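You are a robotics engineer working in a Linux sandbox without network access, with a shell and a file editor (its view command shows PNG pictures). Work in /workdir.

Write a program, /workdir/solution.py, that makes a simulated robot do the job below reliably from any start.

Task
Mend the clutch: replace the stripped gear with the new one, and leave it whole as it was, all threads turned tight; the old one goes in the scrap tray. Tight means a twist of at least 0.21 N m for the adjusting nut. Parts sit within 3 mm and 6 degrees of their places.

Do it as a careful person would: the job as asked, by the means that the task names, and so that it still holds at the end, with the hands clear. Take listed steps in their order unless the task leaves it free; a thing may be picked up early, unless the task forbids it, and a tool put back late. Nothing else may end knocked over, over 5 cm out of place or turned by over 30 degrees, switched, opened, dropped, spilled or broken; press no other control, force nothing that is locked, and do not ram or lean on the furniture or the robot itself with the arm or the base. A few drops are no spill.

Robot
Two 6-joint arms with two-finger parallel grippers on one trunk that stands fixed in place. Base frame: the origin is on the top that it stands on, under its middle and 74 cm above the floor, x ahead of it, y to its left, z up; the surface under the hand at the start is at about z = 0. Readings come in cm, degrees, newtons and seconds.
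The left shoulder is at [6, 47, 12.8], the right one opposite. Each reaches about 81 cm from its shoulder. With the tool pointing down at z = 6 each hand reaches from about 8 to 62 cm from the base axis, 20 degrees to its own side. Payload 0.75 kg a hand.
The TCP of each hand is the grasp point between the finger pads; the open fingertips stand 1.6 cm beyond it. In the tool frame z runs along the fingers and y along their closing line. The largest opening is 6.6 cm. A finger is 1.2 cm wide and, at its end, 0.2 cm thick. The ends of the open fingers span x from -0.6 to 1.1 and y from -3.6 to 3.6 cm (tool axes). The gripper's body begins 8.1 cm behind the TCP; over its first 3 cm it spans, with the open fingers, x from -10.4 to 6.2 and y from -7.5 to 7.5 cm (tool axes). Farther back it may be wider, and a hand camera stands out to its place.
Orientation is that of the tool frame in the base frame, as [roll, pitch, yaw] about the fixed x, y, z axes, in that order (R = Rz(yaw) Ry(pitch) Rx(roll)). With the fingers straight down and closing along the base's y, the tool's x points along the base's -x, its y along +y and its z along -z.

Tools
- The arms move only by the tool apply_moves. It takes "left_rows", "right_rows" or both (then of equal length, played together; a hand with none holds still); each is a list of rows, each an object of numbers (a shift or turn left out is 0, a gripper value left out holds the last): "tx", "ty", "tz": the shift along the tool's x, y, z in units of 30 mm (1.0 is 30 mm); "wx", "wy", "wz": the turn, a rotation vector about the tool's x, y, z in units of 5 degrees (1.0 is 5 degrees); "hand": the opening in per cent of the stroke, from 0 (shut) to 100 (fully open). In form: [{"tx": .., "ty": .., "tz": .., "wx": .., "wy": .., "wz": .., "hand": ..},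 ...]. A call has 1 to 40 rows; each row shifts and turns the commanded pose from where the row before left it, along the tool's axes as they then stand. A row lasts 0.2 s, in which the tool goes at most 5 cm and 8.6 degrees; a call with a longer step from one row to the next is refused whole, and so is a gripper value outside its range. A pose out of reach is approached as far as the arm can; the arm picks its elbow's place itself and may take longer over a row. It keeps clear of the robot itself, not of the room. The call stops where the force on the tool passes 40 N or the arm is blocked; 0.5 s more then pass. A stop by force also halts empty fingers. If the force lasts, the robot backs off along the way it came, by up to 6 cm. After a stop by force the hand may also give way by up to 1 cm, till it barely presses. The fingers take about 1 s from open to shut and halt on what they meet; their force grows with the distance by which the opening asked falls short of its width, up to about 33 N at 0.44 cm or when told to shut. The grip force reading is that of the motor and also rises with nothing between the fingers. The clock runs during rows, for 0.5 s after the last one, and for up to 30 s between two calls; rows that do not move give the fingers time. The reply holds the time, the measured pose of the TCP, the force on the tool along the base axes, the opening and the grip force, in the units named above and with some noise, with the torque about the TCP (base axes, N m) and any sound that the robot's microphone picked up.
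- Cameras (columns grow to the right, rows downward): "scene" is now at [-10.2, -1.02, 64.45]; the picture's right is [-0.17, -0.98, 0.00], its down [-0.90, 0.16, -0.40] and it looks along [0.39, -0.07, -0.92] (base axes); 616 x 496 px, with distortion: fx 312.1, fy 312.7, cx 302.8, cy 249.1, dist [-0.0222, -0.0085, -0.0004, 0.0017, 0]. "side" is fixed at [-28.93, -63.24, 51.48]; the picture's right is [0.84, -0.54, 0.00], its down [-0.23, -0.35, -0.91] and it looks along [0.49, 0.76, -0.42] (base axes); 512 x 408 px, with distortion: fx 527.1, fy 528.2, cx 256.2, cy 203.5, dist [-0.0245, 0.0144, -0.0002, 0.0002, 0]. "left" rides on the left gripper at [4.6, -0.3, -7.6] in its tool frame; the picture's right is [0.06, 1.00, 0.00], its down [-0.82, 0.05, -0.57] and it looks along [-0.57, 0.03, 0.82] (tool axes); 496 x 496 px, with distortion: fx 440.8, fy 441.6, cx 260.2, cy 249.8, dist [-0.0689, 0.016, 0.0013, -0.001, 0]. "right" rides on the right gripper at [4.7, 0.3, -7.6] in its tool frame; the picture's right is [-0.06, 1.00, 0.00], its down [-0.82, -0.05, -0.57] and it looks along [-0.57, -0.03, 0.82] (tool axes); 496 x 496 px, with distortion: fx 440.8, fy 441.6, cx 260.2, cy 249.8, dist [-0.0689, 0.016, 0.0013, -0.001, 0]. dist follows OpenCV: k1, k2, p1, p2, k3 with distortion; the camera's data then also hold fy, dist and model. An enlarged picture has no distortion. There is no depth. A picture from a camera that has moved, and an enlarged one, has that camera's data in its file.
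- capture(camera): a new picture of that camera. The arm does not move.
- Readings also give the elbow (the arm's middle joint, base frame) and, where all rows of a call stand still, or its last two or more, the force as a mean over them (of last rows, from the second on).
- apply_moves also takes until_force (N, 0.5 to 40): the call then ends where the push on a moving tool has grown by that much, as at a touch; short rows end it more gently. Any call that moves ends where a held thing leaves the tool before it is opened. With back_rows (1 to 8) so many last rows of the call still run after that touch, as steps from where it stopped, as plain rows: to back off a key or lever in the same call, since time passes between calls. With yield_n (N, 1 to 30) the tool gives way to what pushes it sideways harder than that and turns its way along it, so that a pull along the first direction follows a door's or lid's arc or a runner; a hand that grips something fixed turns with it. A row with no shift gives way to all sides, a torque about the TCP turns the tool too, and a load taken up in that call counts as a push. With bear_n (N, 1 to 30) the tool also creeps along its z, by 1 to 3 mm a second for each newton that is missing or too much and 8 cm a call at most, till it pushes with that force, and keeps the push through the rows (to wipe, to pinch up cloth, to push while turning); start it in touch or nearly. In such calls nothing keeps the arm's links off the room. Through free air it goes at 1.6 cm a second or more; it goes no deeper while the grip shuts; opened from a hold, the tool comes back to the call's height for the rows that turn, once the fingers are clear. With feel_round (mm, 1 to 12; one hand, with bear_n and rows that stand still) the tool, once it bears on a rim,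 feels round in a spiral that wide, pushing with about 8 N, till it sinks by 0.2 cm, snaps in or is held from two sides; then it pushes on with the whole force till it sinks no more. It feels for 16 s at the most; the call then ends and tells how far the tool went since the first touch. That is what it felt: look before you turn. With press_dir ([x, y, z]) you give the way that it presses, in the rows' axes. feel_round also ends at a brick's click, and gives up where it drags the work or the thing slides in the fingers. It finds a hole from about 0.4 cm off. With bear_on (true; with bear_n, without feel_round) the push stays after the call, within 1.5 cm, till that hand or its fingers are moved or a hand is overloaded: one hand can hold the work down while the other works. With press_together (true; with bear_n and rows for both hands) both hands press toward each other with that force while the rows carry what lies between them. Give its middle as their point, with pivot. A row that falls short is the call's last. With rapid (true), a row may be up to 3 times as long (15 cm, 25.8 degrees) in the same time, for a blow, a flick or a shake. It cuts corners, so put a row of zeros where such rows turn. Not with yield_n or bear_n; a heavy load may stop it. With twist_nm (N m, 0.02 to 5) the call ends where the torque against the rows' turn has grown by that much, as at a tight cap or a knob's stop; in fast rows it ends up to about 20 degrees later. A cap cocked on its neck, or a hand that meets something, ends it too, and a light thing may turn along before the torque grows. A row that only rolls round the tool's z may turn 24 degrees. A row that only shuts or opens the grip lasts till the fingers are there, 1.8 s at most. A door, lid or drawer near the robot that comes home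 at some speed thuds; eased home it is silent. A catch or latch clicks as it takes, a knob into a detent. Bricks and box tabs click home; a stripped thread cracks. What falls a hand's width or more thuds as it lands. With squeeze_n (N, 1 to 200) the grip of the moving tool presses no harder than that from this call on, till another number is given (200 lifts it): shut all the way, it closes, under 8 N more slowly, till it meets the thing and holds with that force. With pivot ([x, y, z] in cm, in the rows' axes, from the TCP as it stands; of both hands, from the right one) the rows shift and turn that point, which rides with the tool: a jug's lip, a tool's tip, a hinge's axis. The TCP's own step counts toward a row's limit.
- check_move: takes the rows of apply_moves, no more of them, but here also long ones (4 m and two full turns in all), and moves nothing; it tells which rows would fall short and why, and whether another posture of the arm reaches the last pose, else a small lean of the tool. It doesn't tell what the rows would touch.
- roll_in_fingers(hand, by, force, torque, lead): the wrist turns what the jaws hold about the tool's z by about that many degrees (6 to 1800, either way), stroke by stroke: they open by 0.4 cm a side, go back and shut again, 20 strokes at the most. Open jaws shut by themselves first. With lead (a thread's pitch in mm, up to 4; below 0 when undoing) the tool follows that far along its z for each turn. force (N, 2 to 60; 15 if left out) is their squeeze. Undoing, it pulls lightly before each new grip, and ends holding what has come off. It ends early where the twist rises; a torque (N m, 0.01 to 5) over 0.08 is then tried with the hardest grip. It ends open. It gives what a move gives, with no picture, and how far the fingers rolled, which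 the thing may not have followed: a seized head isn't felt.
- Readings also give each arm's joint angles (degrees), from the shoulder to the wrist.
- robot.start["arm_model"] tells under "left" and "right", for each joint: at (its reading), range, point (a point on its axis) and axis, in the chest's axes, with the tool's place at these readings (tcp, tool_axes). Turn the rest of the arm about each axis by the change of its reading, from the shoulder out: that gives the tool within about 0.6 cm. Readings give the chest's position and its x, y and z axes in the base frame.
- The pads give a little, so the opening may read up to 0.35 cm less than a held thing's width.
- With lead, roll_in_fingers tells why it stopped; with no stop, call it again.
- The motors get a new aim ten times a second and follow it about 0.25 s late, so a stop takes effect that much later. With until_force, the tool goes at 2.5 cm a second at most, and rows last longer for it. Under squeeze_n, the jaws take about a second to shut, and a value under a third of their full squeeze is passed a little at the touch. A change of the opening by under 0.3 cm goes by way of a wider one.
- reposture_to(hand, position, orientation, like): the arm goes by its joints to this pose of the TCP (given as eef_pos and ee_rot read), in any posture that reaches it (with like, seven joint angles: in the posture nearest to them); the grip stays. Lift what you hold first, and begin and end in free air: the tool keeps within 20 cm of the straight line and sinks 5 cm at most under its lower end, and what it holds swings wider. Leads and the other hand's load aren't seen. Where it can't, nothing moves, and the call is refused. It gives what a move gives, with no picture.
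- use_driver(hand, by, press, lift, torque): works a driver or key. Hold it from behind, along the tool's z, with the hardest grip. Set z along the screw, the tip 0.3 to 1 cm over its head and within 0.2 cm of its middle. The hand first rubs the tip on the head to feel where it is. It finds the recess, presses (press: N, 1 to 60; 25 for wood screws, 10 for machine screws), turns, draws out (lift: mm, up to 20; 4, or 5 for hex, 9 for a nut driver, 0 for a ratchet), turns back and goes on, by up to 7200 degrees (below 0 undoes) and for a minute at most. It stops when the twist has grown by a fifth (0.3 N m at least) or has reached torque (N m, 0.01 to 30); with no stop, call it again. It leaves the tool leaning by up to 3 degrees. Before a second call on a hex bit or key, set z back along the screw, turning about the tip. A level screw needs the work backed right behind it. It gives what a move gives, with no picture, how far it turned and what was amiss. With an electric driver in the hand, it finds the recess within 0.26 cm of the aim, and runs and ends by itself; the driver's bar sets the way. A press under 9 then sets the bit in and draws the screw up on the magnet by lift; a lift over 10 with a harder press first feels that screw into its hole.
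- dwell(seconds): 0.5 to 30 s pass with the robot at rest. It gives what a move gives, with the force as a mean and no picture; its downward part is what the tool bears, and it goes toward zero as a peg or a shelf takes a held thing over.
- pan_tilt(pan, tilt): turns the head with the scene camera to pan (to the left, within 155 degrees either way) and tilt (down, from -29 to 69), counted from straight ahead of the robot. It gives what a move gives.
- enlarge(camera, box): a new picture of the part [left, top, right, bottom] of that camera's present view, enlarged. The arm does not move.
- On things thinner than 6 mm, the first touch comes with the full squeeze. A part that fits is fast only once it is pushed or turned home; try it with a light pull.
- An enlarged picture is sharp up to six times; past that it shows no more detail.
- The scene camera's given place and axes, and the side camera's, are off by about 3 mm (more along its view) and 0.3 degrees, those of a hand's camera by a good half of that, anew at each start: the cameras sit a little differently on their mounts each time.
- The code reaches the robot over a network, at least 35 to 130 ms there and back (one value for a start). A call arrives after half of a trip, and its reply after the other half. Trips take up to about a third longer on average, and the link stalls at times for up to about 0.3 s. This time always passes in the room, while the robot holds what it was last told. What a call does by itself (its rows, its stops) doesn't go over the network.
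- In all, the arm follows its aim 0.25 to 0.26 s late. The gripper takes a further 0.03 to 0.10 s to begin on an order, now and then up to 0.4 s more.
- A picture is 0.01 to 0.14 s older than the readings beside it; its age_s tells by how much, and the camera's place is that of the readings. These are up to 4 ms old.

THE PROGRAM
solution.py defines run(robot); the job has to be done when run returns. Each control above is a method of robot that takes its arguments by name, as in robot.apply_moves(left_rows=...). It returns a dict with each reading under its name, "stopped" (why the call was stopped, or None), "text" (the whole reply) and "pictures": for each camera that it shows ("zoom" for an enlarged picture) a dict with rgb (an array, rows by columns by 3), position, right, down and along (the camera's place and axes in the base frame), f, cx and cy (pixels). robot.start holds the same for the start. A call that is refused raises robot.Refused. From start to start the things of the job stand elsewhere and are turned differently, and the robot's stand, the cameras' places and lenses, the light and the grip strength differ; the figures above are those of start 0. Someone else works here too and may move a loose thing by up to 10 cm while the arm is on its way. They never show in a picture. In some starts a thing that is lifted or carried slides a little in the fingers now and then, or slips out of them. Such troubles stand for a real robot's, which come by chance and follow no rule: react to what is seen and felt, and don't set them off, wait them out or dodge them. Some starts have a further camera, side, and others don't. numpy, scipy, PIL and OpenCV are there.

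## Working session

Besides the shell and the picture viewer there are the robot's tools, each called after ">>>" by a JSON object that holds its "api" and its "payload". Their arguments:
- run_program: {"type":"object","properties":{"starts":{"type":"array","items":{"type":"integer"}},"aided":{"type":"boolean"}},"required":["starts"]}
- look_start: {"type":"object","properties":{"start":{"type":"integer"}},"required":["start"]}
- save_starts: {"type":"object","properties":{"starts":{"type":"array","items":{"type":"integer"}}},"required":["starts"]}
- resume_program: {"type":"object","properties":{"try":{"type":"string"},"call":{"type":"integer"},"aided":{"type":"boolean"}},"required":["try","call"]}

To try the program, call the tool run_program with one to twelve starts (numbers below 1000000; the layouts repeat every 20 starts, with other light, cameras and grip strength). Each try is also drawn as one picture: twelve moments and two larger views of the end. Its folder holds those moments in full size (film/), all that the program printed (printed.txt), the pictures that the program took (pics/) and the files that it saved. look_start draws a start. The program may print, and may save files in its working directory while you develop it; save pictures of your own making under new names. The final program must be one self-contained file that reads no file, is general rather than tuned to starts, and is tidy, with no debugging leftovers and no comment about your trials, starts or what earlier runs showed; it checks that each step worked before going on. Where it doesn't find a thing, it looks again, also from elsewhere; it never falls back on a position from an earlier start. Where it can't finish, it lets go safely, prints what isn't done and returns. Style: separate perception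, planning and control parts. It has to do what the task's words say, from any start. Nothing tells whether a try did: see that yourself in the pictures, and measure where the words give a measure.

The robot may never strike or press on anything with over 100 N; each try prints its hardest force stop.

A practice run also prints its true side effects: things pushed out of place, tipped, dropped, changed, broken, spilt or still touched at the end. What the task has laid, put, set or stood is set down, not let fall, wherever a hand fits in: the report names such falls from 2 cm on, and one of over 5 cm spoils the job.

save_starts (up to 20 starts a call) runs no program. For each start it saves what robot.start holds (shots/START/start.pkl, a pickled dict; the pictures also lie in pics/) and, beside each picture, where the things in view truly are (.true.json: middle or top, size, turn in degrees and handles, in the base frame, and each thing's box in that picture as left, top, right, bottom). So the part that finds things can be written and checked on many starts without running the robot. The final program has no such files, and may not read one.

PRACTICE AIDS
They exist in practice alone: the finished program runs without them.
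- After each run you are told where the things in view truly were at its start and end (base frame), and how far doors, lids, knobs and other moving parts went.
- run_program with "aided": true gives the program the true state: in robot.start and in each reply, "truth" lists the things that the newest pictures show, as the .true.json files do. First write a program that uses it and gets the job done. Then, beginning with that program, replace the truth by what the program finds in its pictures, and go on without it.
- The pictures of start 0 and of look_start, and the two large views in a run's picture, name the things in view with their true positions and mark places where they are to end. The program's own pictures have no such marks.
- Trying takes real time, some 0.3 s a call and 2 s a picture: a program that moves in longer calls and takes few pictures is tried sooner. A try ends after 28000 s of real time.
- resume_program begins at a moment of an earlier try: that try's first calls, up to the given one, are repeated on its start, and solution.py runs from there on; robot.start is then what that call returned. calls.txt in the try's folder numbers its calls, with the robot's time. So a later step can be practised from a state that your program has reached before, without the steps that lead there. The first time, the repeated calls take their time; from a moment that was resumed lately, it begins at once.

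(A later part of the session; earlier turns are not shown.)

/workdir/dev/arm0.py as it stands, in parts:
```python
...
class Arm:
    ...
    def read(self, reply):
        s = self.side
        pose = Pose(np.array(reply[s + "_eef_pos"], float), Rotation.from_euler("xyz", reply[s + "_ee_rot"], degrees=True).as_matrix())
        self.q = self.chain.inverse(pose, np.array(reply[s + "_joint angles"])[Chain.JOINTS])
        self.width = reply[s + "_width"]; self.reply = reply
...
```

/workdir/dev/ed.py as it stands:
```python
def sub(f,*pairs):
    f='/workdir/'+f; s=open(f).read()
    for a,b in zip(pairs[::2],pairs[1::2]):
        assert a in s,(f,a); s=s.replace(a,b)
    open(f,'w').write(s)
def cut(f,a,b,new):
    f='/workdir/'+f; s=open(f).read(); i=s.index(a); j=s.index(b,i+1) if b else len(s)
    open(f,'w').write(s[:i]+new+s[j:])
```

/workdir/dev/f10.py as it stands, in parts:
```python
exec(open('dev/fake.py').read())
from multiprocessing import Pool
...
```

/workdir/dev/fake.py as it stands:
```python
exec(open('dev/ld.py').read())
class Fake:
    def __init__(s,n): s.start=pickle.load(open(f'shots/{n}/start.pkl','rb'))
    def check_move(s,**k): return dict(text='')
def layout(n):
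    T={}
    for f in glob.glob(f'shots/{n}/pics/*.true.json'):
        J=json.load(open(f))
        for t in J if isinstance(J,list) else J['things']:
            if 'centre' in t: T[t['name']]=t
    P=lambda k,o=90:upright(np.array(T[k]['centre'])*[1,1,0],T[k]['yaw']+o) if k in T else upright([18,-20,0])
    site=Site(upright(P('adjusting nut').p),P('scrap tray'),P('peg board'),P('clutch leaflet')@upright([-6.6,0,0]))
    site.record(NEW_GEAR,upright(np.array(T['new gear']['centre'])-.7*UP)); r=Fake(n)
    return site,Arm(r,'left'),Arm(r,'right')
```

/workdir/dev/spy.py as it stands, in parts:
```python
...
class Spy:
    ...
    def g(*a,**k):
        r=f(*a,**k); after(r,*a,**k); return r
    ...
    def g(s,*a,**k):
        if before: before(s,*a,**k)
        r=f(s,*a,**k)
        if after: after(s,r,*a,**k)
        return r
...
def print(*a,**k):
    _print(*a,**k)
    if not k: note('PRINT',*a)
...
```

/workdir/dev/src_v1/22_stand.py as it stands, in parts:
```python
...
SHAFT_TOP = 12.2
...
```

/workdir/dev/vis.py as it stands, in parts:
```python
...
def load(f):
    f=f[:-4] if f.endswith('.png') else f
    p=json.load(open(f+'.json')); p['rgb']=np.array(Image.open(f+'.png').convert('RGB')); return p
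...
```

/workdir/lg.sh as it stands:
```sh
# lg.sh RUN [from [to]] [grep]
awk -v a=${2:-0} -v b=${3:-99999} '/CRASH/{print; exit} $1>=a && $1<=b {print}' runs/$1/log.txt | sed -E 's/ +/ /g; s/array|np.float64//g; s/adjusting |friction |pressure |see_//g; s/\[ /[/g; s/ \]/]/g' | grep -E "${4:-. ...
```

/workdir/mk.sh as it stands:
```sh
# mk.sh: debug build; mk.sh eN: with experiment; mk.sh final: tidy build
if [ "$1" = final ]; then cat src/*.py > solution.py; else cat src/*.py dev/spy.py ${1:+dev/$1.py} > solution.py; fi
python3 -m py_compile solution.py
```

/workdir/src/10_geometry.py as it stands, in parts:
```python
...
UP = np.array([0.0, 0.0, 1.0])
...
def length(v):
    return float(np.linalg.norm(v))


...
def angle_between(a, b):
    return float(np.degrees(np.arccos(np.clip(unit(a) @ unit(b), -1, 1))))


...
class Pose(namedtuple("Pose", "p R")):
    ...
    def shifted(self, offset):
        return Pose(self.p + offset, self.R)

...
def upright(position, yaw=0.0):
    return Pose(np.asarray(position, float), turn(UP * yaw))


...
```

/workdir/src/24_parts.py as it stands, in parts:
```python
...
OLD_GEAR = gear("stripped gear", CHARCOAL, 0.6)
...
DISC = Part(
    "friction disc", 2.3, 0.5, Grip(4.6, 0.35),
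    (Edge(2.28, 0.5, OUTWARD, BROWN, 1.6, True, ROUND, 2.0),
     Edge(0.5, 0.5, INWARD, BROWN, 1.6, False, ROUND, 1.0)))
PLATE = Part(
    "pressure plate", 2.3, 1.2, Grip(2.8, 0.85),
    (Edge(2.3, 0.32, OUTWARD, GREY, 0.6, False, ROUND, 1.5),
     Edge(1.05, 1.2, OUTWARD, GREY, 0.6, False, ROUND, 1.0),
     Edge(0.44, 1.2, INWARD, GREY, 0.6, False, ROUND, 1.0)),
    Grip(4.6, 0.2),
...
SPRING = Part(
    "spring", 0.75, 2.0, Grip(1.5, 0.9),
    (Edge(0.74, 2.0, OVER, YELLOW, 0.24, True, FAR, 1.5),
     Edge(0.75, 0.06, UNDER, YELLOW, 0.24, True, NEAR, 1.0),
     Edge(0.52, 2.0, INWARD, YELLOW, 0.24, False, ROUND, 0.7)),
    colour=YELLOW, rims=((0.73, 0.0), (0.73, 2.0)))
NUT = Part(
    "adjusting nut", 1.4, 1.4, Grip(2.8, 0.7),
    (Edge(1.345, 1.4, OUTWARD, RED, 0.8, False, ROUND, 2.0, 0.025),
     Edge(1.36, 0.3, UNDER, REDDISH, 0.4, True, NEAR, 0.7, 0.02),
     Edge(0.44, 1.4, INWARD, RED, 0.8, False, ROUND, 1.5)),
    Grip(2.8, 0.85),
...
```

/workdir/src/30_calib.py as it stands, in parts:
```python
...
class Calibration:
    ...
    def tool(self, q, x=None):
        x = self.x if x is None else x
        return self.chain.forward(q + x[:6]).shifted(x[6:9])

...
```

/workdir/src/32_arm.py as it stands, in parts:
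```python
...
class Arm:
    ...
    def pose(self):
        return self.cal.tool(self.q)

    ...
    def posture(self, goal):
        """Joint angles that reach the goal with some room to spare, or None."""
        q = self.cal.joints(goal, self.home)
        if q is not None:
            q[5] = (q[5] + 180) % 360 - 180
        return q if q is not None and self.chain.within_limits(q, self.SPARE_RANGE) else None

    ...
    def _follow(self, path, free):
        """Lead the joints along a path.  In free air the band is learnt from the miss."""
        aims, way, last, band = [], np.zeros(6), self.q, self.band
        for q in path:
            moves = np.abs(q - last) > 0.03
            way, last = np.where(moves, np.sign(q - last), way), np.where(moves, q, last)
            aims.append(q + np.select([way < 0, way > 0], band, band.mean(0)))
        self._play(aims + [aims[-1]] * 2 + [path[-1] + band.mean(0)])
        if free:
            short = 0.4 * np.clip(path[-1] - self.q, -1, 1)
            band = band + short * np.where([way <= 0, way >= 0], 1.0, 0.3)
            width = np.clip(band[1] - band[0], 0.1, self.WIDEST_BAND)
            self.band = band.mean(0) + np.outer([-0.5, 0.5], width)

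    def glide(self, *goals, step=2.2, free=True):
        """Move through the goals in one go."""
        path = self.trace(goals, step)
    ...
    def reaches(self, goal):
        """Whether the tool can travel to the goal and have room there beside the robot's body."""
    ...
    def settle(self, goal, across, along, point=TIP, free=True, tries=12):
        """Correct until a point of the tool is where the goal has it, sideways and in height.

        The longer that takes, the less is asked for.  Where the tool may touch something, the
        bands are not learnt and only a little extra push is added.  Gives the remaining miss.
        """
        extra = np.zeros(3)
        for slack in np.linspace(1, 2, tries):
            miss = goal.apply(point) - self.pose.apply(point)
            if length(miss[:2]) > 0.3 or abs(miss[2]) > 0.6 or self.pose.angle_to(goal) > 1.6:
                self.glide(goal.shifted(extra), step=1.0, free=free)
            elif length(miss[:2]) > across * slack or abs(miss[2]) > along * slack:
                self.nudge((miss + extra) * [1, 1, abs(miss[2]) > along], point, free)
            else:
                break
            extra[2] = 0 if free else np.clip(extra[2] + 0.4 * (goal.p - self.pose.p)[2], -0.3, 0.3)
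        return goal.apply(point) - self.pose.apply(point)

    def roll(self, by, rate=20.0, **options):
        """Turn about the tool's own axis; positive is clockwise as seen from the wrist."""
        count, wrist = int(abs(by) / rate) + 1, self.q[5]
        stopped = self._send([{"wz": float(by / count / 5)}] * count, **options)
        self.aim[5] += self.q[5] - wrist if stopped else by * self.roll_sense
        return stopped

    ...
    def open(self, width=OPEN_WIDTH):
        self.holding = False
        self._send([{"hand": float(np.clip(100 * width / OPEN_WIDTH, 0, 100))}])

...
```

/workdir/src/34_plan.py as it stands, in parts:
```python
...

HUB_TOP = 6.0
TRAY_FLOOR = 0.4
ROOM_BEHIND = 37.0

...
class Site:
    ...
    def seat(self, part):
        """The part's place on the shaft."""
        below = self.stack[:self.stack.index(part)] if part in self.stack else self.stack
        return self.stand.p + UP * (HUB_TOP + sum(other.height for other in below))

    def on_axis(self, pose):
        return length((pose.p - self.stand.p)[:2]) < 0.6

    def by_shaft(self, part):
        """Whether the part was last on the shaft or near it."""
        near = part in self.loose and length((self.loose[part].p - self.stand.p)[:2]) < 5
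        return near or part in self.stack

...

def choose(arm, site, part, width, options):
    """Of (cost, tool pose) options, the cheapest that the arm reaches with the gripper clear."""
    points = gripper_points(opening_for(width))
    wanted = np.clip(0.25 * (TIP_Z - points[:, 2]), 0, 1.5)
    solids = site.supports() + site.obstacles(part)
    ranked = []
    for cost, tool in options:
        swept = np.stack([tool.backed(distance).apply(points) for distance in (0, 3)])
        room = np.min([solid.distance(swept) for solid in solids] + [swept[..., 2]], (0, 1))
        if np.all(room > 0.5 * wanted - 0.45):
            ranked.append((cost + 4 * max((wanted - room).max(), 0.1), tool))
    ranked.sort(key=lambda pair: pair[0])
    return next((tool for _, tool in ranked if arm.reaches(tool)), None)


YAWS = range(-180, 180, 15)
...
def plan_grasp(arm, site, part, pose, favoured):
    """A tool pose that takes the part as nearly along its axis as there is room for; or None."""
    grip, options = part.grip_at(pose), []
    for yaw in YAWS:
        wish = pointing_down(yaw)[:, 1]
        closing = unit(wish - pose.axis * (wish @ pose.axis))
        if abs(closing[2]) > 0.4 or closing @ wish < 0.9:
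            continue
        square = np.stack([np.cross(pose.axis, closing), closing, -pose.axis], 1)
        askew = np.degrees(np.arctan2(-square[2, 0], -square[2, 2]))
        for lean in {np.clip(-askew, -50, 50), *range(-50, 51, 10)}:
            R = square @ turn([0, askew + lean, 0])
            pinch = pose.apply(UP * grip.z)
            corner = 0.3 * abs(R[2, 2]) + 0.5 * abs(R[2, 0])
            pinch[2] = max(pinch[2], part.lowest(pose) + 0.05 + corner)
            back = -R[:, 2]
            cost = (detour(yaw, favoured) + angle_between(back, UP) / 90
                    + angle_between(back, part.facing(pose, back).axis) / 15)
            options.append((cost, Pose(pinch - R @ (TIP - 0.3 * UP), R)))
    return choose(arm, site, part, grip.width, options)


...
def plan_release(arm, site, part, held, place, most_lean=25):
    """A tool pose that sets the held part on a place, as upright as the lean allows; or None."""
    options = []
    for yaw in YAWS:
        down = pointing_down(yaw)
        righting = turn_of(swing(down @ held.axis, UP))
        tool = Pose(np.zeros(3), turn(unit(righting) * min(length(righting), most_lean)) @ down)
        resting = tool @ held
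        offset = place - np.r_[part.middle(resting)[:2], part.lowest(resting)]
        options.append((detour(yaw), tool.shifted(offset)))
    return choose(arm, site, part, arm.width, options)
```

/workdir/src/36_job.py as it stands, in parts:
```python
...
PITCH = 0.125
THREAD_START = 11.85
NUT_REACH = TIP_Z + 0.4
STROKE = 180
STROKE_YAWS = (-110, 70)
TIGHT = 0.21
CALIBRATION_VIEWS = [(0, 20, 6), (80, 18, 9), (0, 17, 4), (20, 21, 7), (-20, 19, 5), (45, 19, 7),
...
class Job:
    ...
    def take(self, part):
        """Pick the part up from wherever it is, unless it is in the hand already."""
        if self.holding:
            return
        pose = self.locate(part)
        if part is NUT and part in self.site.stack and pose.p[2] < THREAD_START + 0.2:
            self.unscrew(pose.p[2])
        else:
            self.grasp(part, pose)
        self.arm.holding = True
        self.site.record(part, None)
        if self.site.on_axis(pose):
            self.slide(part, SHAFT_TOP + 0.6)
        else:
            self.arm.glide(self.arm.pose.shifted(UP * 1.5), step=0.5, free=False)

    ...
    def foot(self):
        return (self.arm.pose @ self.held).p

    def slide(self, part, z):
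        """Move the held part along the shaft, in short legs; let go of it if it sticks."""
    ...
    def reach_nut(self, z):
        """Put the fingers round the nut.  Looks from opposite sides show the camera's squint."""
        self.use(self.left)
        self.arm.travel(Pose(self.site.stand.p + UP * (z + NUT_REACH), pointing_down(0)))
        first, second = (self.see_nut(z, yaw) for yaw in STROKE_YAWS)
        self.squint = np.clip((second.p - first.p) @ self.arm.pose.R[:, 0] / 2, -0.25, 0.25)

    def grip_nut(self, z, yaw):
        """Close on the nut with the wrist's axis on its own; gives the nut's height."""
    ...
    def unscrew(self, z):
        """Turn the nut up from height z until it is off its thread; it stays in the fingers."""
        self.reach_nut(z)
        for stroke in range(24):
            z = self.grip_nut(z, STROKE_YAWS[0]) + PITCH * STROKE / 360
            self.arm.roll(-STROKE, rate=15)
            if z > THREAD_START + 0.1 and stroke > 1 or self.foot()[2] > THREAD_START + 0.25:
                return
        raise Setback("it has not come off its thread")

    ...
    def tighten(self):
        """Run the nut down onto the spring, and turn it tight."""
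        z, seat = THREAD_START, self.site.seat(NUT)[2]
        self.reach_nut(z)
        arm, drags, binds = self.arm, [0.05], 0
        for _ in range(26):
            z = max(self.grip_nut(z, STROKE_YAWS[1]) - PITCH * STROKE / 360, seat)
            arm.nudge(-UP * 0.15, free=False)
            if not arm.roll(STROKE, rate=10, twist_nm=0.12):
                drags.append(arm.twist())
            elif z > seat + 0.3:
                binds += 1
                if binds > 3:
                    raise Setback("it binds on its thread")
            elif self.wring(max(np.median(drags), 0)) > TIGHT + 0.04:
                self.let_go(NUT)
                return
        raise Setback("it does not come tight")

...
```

```bash
cd /workdir && for r in 031_start913 031_start918 032_start21 031_start42; do sh lg.sh $r 0 220 'see nut' | sed -E 's/lean.*moved \[[^]]*\]//' | awk '{gsub(/[][]/,""); printf "%.2f/%.2f ", $8, $8-$12}'; echo; done
cat > dev/g2.py <<'EOF'
import pickle,sys,numpy as np
np.set_printoptions(precision=2,suppress=True,linewidth=200)
P=pickle.load(open(f'runs/{sys.argv[1]}/pics.pkl','rb'))
for p in P:
    if p['kind']=='move' and int(sys.argv[2])<=p['n']<=int(sys.argv[3]):
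        print(p['n'],p['who'][:6],int(p['free']),'want',(p['path'][-1]-p['q0'])[:5],'miss',(p['q1']-p['path'][-1])[:5],'band2',p['band'][:,1],'band3',p['band'][:,2],'Fz',p['F'][2])
EOF
python3 dev/g2.py 036_start117 875 927
```

```text
11.10/11.10 11.10/11.10 11.10/11.10 11.16/11.10 11.22/11.20 11.28/11.30 11.34/11.30 11.40/11.40 11.46/11.50 11.52/11.50 11.58/11.60 11.64/11.60 11.71/11.70 11.77/11.80 11.83/11.80 11.88/11.80 11.94/11.80 
11.09/11.10 11.10/11.10 11.10/11.10 11.16/11.10 11.22/11.20 11.28/11.30 11.34/11.30 11.40/11.40 11.46/11.50 11.52/11.50 11.58/11.60 11.64/11.60 11.70/11.70 11.76/11.80 11.82/11.80 11.88/11.80 11.93/11.80 
11.10/11.10 11.10/11.10 11.10/11.10 11.16/11.10 11.22/11.20 11.28/11.30 11.34/11.30 11.40/11.40 11.46/11.50 11.53/11.50 11.58/11.60 11.64/11.60 11.71/11.70 11.77/11.80 11.83/11.80 11.89/11.80 11.94/11.80 
11.11/11.10 11.10/11.10 11.11/11.10 11.17/11.10 11.24/11.20 11.31/11.30 11.38/11.30 11.44/11.40 11.51/11.50 11.57/11.50 11.64/11.60 11.71/11.60 11.77/11.70 11.84/11.80 11.90/11.80 
875 glide 1 want [-1.44  5.11 -2.76 -0.12 -2.57] miss [-0.58 -0.49  1.34  0.18 -0.29] band2 [-1.25  1.37] band3 [-1.72 -0.4 ] Fz -0.5
878 glide 1 want [ 0.59  0.98 -1.3   0.07 -0.  ] miss [-0.48 -0.28  0.69  0.1  -0.28] band2 [-1.19  1.57] band3 [-1.84 -0.8 ] Fz -0.6
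879 glide 1 want [ 0.48  0.28 -0.69 -0.1   0.28] miss [-0.31 -0.24  0.45 -0.06 -0.14] band2 [-1.16  1.68] band3 [-2.12 -0.88] Fz 0.2
880 glide 1 want [ 0.31  0.24 -0.45  0.06  0.14] miss [-0.24 -0.21  0.36 -0.   -0.21] band2 [-1.13  1.78] band3 [-2.3  -0.93] Fz -0.2
881 nudge 1 want [ 0.    0.    0.    0.55 -0.28] miss [-0.14 -0.04  0.1   0.01 -0.2 ] band2 [-1.1   1.86] band3 [-2.44 -0.98] Fz -1.4
882 glide 0 want [ 0.38  1.58  0.42 -0.55 -1.53] miss [-0.07 -0.16  0.76 -0.07 -0.19] band2 [-1.09  1.88] band3 [-2.48 -1.02] Fz -1.7
883 glide 0 want [ 0.07  0.16 -0.76  0.07  0.19] miss [-0.1   0.1   0.18  0.05 -0.11] band2 [-1.09  1.88] band3 [-2.48 -1.02] Fz -0.1
884 nudge 0 want [ 0.   -0.28  0.    0.18 -0.08] miss [ 0.02 -0.85  0.47 -0.06 -0.28] band2 [-1.09  1.88] band3 [-2.48 -1.02] Fz 0.7
885 nudge 0 want [ 0.    0.83  0.    0.01 -0.54] miss [-0.1   0.12  0.1  -0.07  0.06] band2 [-1.09  1.88] band3 [-2.48 -1.02] Fz -1.7
886 nudge 0 want [ 0.   -0.33  0.    0.31 -0.11] miss [-0.02 -0.81  0.12 -0.09  0.06] band2 [-1.09  1.88] band3 [-2.48 -1.02] Fz 0.4
887 nudge 0 want [ 0.    1.02  0.    0.14 -0.4 ] miss [-0.06  0.15  0.11 -0.06 -0.02] band2 [-1.09  1.88] band3 [-2.48 -1.02] Fz -1.2
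890 glide 0 want [-0.02 -2.43 -1.52 -0.02  3.96] miss [-0.01 -0.78  0.2  -0.23 -0.14] band2 [-1.09  1.88] band3 [-2.48 -1.02] Fz 1.4
893 glide 1 want [ 1.98 -2.54  0.89 -0.23  3.03] miss [0.2  0.02 0.44 0.11 0.09] band2 [-1.09  1.88] band3 [-2.48 -1.02] Fz -1.1
896 glide 1 want [-1.99  4.23 -2.19  0.1  -2.54] miss [-0.23  0.04  0.6  -0.05 -0.03] band2 [-1.09  1.87] band3 [-2.53 -1.19] Fz -1.1
899 glide 1 want [ 0.25  0.49 -0.75  0.04 -0.14] miss [-0.12 -0.04  0.14 -0.12 -0.12] band2 [-1.09  1.86] band3 [-2.6  -1.43] Fz -1.7
900 nudge 1 want [ 0.    0.    0.    0.39 -0.09] miss [ 0.03 -0.05  0.08 -0.17 -0.26] band2 [-1.09  1.87] band3 [-2.66 -1.45] Fz 0.3
901 glide 0 want [ 0.08  1.42  0.66 -0.11 -1.75] miss [-0.09 -0.01  0.29  0.13  0.08] band2 [-1.07  1.89] band3 [-2.69 -1.48] Fz -1.6
902 nudge 0 want [ 0.   -0.17  0.    0.07 -0.48] miss [ 0.   -0.81  0.05  0.02 -0.15] band2 [-1.07  1.89] band3 [-2.69 -1.48] Fz 1.5
903 nudge 0 want [ 0.    1.11  0.   -0.03 -0.1 ] miss [ 0.01  0.11  0.06 -0.13 -0.02] band2 [-1.07  1.89] band3 [-2.69 -1.48] Fz -1.6
904 nudge 0 want [ 0.   -0.33  0.    0.11  0.05] miss [-0.   -0.8   0.09  0.05 -0.17] band2 [-1.07  1.89] band3 [-2.69 -1.48] Fz 0.9
905 nudge 0 want [ 0.    1.    0.   -0.04 -0.1 ] miss [-0.12  0.3  -0.02  0.15  0.  ] band2 [-1.07  1.89] band3 [-2.69 -1.48] Fz -2.3
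906 nudge 0 want [ 0.   -0.55  0.    0.14  0.2 ] miss [ 0.06 -0.69 -0.   -0.14 -0.17] band2 [-1.07  1.89] band3 [-2.69 -1.48] Fz 0.2
909 glide 0 want [-0.02 -2.38 -1.58 -0.02  3.96] miss [-0.05 -0.52 -0.21 -0.11 -0.02] band2 [-1.07  1.89] band3 [-2.69 -1.48] Fz 1.7
912 glide 1 want [ 1.88 -2.11  1.88 -0.3   2.18] miss [ 0.21  0.13 -0.02  0.13  0.16] band2 [-1.07  1.89] band3 [-2.69 -1.48] Fz -3.0
915 glide 1 want [-2.01  4.03 -1.58  0.04 -2.79] miss [-0.16  0.16  0.1   0.27  0.02] band2 [-1.09  1.84] band3 [-2.69 -1.47] Fz -1.8
918 nudge 1 want [ 0.    0.    0.    0.48 -0.45] miss [-0.06 -0.03 -0.02  0.06  0.06] band2 [-1.11  1.77] band3 [-2.7  -1.51] Fz -0.8
919 glide 0 want [ 0.25  1.71  0.72 -0.5  -2.16] miss [-0.12 -0.08  0.47 -0.11 -0.29] band2 [-1.09  1.79] band3 [-2.69 -1.5 ] Fz -2.1
920 nudge 0 want [ 0.   -0.2   0.    0.4  -0.37] miss [ 0.02 -0.66 -0.16 -0.32  0.05] band2 [-1.09  1.79] band3 [-2.69 -1.5 ] Fz 0.2
921 nudge 0 want [ 0.    1.06  0.    0.27 -0.01] miss [-0.03 -0.08  0.15 -0.09 -0.3 ] band2 [-1.09  1.79] band3 [-2.69 -1.5 ] Fz -1.3
922 nudge 0 want [ 0.   -0.14  0.    0.17  0.16] miss [ 0.   -0.87  0.09 -0.06 -0.27] band2 [-1.09  1.79] band3 [-2.69 -1.5 ] Fz -0.5
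923 nudge 0 want [0.   1.04 0.   0.06 0.01] miss [-0.05 -0.01 -0.01 -0.1  -0.14] band2 [-1.09  1.79] band3 [-2.69 -1.5 ] Fz -1.6
924 nudge 0 want [ 0.   -0.13  0.    0.21  0.25] miss [ 0.01 -0.59  0.09 -0.07 -0.31] band2 [-1.09  1.79] band3 [-2.69 -1.5 ] Fz 0.7
926 glide 0 want [ 0.   -1.43 -0.96 -0.01  2.39] miss [ 0.   -0.73 -0.14 -0.38 -0.23] band2 [-1.09  1.79] band3 [-2.69 -1.5 ] Fz -0.2
927 glide 1 want [ 15.45 -11.67  -7.48  -0.03  21.42] miss [ 0.57  0.28 -1.39 -0.06  0.39] band2 [-1.09  1.79] band3 [-2.69 -1.5 ] Fz -2.1
```

```bash
cd /workdir && cat > /tmp/e.py <<'EOF'
exec(open('/workdir/dev/ed.py').read())
sub('src/36_job.py',
'''        """Turn the nut up from height z until it is off its thread; it stays in the fingers."""
        self.reach_nut(z)
        for stroke in range(24):
            z = self.grip_nut(z, STROKE_YAWS[0]) + PITCH * STROKE / 360
            self.arm.roll(-STROKE, rate=15)
            if z > THREAD_START + 0.1 and stroke > 1 or self.foot()[2] > THREAD_START + 0.25:
                return
''','''        """Turn the nut up from about height z until it is off its thread; it stays in the fingers.

        It is off when both the turns made and the height seen say so, or when it lifts.
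        """
        at_least = max(z - 0.3, self.site.seat(NUT)[2])
        self.reach_nut(z)
        for _ in range(24):
            z = min(self.grip_nut(z, STROKE_YAWS[0]) + STROKE_LEAD, THREAD_START)
            self.arm.roll(-STROKE, rate=15)
            at_least += STROKE_LEAD
            undone = at_least > THREAD_START + 0.1 and z > THREAD_START - 0.3
            if undone or self.foot()[2] > THREAD_START + 0.25:
                return
''',
'''- PITCH * STROKE / 360, seat)''','''- STROKE_LEAD, seat)''',
'''STROKE = 180
''','''STROKE = 180
STROKE_LEAD = PITCH * STROKE / 360
''')
sub('src/32_arm.py',
'''        """Lead the joints along a path.  In free air the band is learnt from the miss."""
''','''        """Lead the joints along a path, and learn the bands from the miss.

        Unless the way is free, only an overshoot of the shoulder tells anything.
        """
''',
'''        if free:
            short = 0.4 * np.clip(path[-1] - self.q, -1, 1)
            band = band + short * np.where([way <= 0, way >= 0], 1.0, 0.3)
            width = np.clip(band[1] - band[0], 0.1, self.WIDEST_BAND)
            self.band = band.mean(0) + np.outer([-0.5, 0.5], width)
''','''        short = 0.4 * np.clip(path[-1] - self.q, -1, 1)
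        if not free:
            short *= (short * way < 0) * np.eye(6)[1]
        band = band + short * np.where([way <= 0, way >= 0], 1.0, 0.3)
        width = np.clip(band[1] - band[0], 0.1, self.WIDEST_BAND)
        self.band = band.mean(0) + np.outer([-0.5, 0.5], width)
''',
'''        The longer that takes, the less is asked for.  Where the tool may touch something, the
        bands are not learnt and only a little extra push is added.  Gives the remaining miss.
''','''        The longer that takes, the less is asked for.  Where the tool may touch something, only
        a little extra push is added.  Gives the remaining miss.
''')
sub('src/34_plan.py',
'''    def on_axis(self, pose):
        return length((pose.p - self.stand.p)[:2]) < 0.6
''','''    def on_axis(self, pose):
        return length((pose.p - self.stand.p)[:2]) < 0.6

    def way_off(self, pose):
        """The shift that takes a part at this pose off the shaft, if it is on it."""
        return UP * (SHAFT_TOP + 0.6 - pose.p[2]) * self.on_axis(pose)
''',
'''def choose(arm, site, part, width, options):
    """Of (cost, tool pose) options, the cheapest that the arm reaches with the gripper clear."""
''','''def choose(arm, site, part, width, options, lift=0.0):
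    """Of (cost, tool pose) options, the cheapest that is clear and in reach, also when lifted."""
''',
'''    return next((tool for _, tool in ranked if arm.reaches(tool)), None)
''','''    return next((tool for _, tool in ranked
                 if arm.posture(tool.shifted(lift)) is not None and arm.reaches(tool)), None)
''',
'''    return choose(arm, site, part, grip.width, options)
''','''    return choose(arm, site, part, grip.width, options, site.way_off(pose))
''',
'''    return choose(arm, site, part, arm.width, options)
''','''    return choose(arm, site, part, arm.width, options, site.way_off(upright(place)))
''')
EOF
python3 /tmp/e.py; sh mk.sh; cat dev/ld.py; cat > dev/g3.py <<'EOF'
exec(open('dev/fake.py').read())
import time
for n,xy in [(0,None),(1,None),(3,None),(4,None),(11,None),(12,None),(16,None),(12,(19.5,7)),(12,(24.5,2)),(12,(25.5,8.5)),(16,(25.5,-4.5)),(16,(29.5,-3)),(16,(24.5,-8))]:
    site,L,R=layout(n)
    if xy: site.stand=upright([*xy,0])
    s=''
    for part in (SPRING,PLATE,DISC,OLD_GEAR):
        site.stack=site.stack[:site.stack.index(part)+1]
        arm=R if part is OLD_GEAR else L
        t=time.time(); g=plan_grasp(arm,site,part,upright(site.seat(part)),0)
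        s+=' | %s %s'%(part.name[:5],g and 'lean %.0f yaw %.0f q3 %.0f'%(angle_between(g.axis,-UP),np.degrees(np.arctan2(-g.R[0,1],g.R[1,1])),arm.posture(g)[2]))
    print(n,site.stand.p[:2],s)
print(L.chain.limits)
EOF
python3 dev/g3.py
```

```text
import sys,glob,json,pickle,time; sys.path.insert(0,'dev')
from vis import load
for f in sorted(glob.glob('src/*.py')): exec(compile(open(f).read(),f,'exec'))
np.set_printoptions(precision=2,suppress=True,linewidth=200)
def kept(d):
    v=View(dict(rgb=d['rgb'],position=d['p'],right=d['R'][:,0],down=d['R'][:,1],along=d['R'][:,2],f=d['focal'][0],fy=d['focal'][1],cx=d['middle'][0]+.5,cy=d['middle'][1]+.5,dist=d['dist'])); v.d=d; return v
def sheet(ims,cols=4,size=400,out='pics/m.png',labels=None):
    rows=(len(ims)+cols-1)//cols; M=np.zeros((rows*size,cols*size,3),np.uint8)
    for k,im in enumerate(ims):
        s=size/max(im.shape[:2]); im=cv2.resize(np.clip(im,0,255).astype(np.uint8),None,fx=s,fy=s,interpolation=cv2.INTER_AREA if s<1 else cv2.INTER_CUBIC)[:size,:size].copy()
        if labels: cv2.putText(im,str(labels[k]),(3,13),0,0.45,(255,0,255),1)
        M[(k//cols)*size:(k//cols)*size+im.shape[0],(k%cols)*size:(k%cols)*size+im.shape[1]]=im
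    cv2.imwrite(out,M[...,::-1])

PARTS={'nut':NUT,'spring':SPRING,'pressure':PLATE,'disc':DISC,'stripped':OLD_GEAR,'new':NEW_GEAR}
def tru(d,key):
    t=[v for k,v in d['truth'].items() if key in k][0]; return np.array(t['centre'])-UP*PARTS[key].height/2,t['tilt']
def overlay(v,part,pose,size=400,marg=1.35):
    c=v.project(pose.apply([0,0,part.height/2])); h=max(part.radius,1.1)*v.scale(pose.p)*marg; s=size/(2*h)
    M=np.array([[s,0,-s*(c[0]-h)],[0,s,-s*(c[1]-h)]]); im=cv2.warpAffine(v.rgb,M,(size,size),flags=cv2.INTER_CUBIC).clip(0,255).astype(np.uint8)
    y=unit(np.cross(pose.axis,v.pose.p-pose.p)); x=np.cross(y,pose.axis)
    for e in part.edges:
        for a in np.radians(np.linspace(*e.arc,30)):
            p=(v.project(pose.p+pose.axis*e.z+e.radius*(x*np.cos(a)+y*np.sin(a)))-c+h)*s
            cv2.circle(im,tuple(int(round(k*4)) for k in p),5,(0,255,255),-1,cv2.LINE_AA,2)
    return im

BYNAME={p.name:p for p in PARTS.values()}
def samples(pattern,kind='part',part=None):
    for f in sorted(glob.glob(f'runs/{pattern}/pics.pkl')):
        for d in pickle.load(open(f,'rb')):
            if d.get('kind')==kind and (part is None or part in d['part']):
                d['run']=f.split('/')[1]; yield d
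def view_of(d):
    return kept(dict(d,rgb=cv2.imdecode(d['png'],1)))
0 [14.5  7. ]  | sprin lean 0 yaw -0 q3 96 | press lean 0 yaw -0 q3 97 | frict lean 0 yaw -0 q3 98 | strip lean 0 yaw -0 q3 52
1 [19.5 -3. ]  | sprin lean 0 yaw -0 q3 61 | press lean 0 yaw -0 q3 62 | frict lean 0 yaw -0 q3 64 | strip lean 0 yaw -0 q3 85
3 [14.5 -3. ]  | sprin lean 0 yaw -0 q3 65 | press lean 0 yaw -0 q3 67 | frict lean 0 yaw -0 q3 68 | strip lean 0 yaw -0 q3 88
4 [19.5  2. ]  | sprin lean 0 yaw -0 q3 78 | press lean 0 yaw -0 q3 80 | frict lean 0 yaw -0 q3 81 | strip lean 0 yaw -0 q3 69
11 [14.5  2. ]  | sprin lean 0 yaw -0 q3 82 | press lean 0 yaw -0 q3 83 | frict lean 0 yaw -0 q3 85 | strip lean 0 yaw -0 q3 73
12 [24.5  7. ]  | sprin lean 0 yaw -0 q3 87 | press lean 0 yaw -0 q3 88 | frict lean 0 yaw -0 q3 89 | strip lean 10 yaw 15 q3 50
16 [24.5 -3. ]  | sprin lean 0 yaw -0 q3 53 | press lean 0 yaw -0 q3 55 | frict lean 0 yaw -0 q3 57 | strip lean 0 yaw -0 q3 79
12 [19.5  7. ]  | sprin lean 0 yaw -0 q3 92 | press lean 0 yaw -0 q3 93 | frict lean 0 yaw -0 q3 95 | strip lean 0 yaw -30 q3 47
12 [24.5  2. ]  | sprin lean 0 yaw -0 q3 73 | press lean 0 yaw -0 q3 74 | frict lean 0 yaw -0 q3 75 | strip lean 0 yaw -0 q3 63
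12 [25.5  8.5]  | sprin lean 0 yaw -0 q3 89 | press lean 0 yaw -0 q3 91 | frict lean 0 yaw -0 q3 92 | strip lean 10 yaw 60 q3 48
16 [25.5 -4.5]  | sprin lean 0 yaw -0 q3 44 | press lean 0 yaw -0 q3 46 | frict lean 0 yaw -0 q3 48 | strip lean 0 yaw -0 q3 82
16 [29.5 -3. ]  | sprin lean 0 yaw -0 q3 42 | press lean 0 yaw -0 q3 45 | frict lean 0 yaw -0 q3 47 | strip lean 0 yaw -0 q3 72
16 [24.5 -8. ]  | sprin lean 10 yaw -30 q3 42 | press lean 10 yaw -30 q3 44 | frict lean 10 yaw -30 q3 46 | strip lean 0 yaw -0 q3 93
[[-175.  175.]
 [-104.   70.]
 [   2.  178.]
 [-175.  175.]
 [-105.  126.]
 [-175.  175.]]
```

```bash
cd /workdir && cat > /tmp/e.py <<'EOF'
exec(open('/workdir/dev/ed.py').read())
sub('src/36_job.py','self.slide(part, SHAFT_TOP + 0.6)','self.slide(part, OFF_SHAFT)')
sub('src/34_plan.py','(SHAFT_TOP + 0.6 - pose.p[2])','(OFF_SHAFT - pose.p[2])','HUB_TOP = 6.0\n','HUB_TOP = 6.0\nOFF_SHAFT = SHAFT_TOP + 0.6\n')
EOF
python3 /tmp/e.py; sh mk.sh
```

```text
(no output)
```

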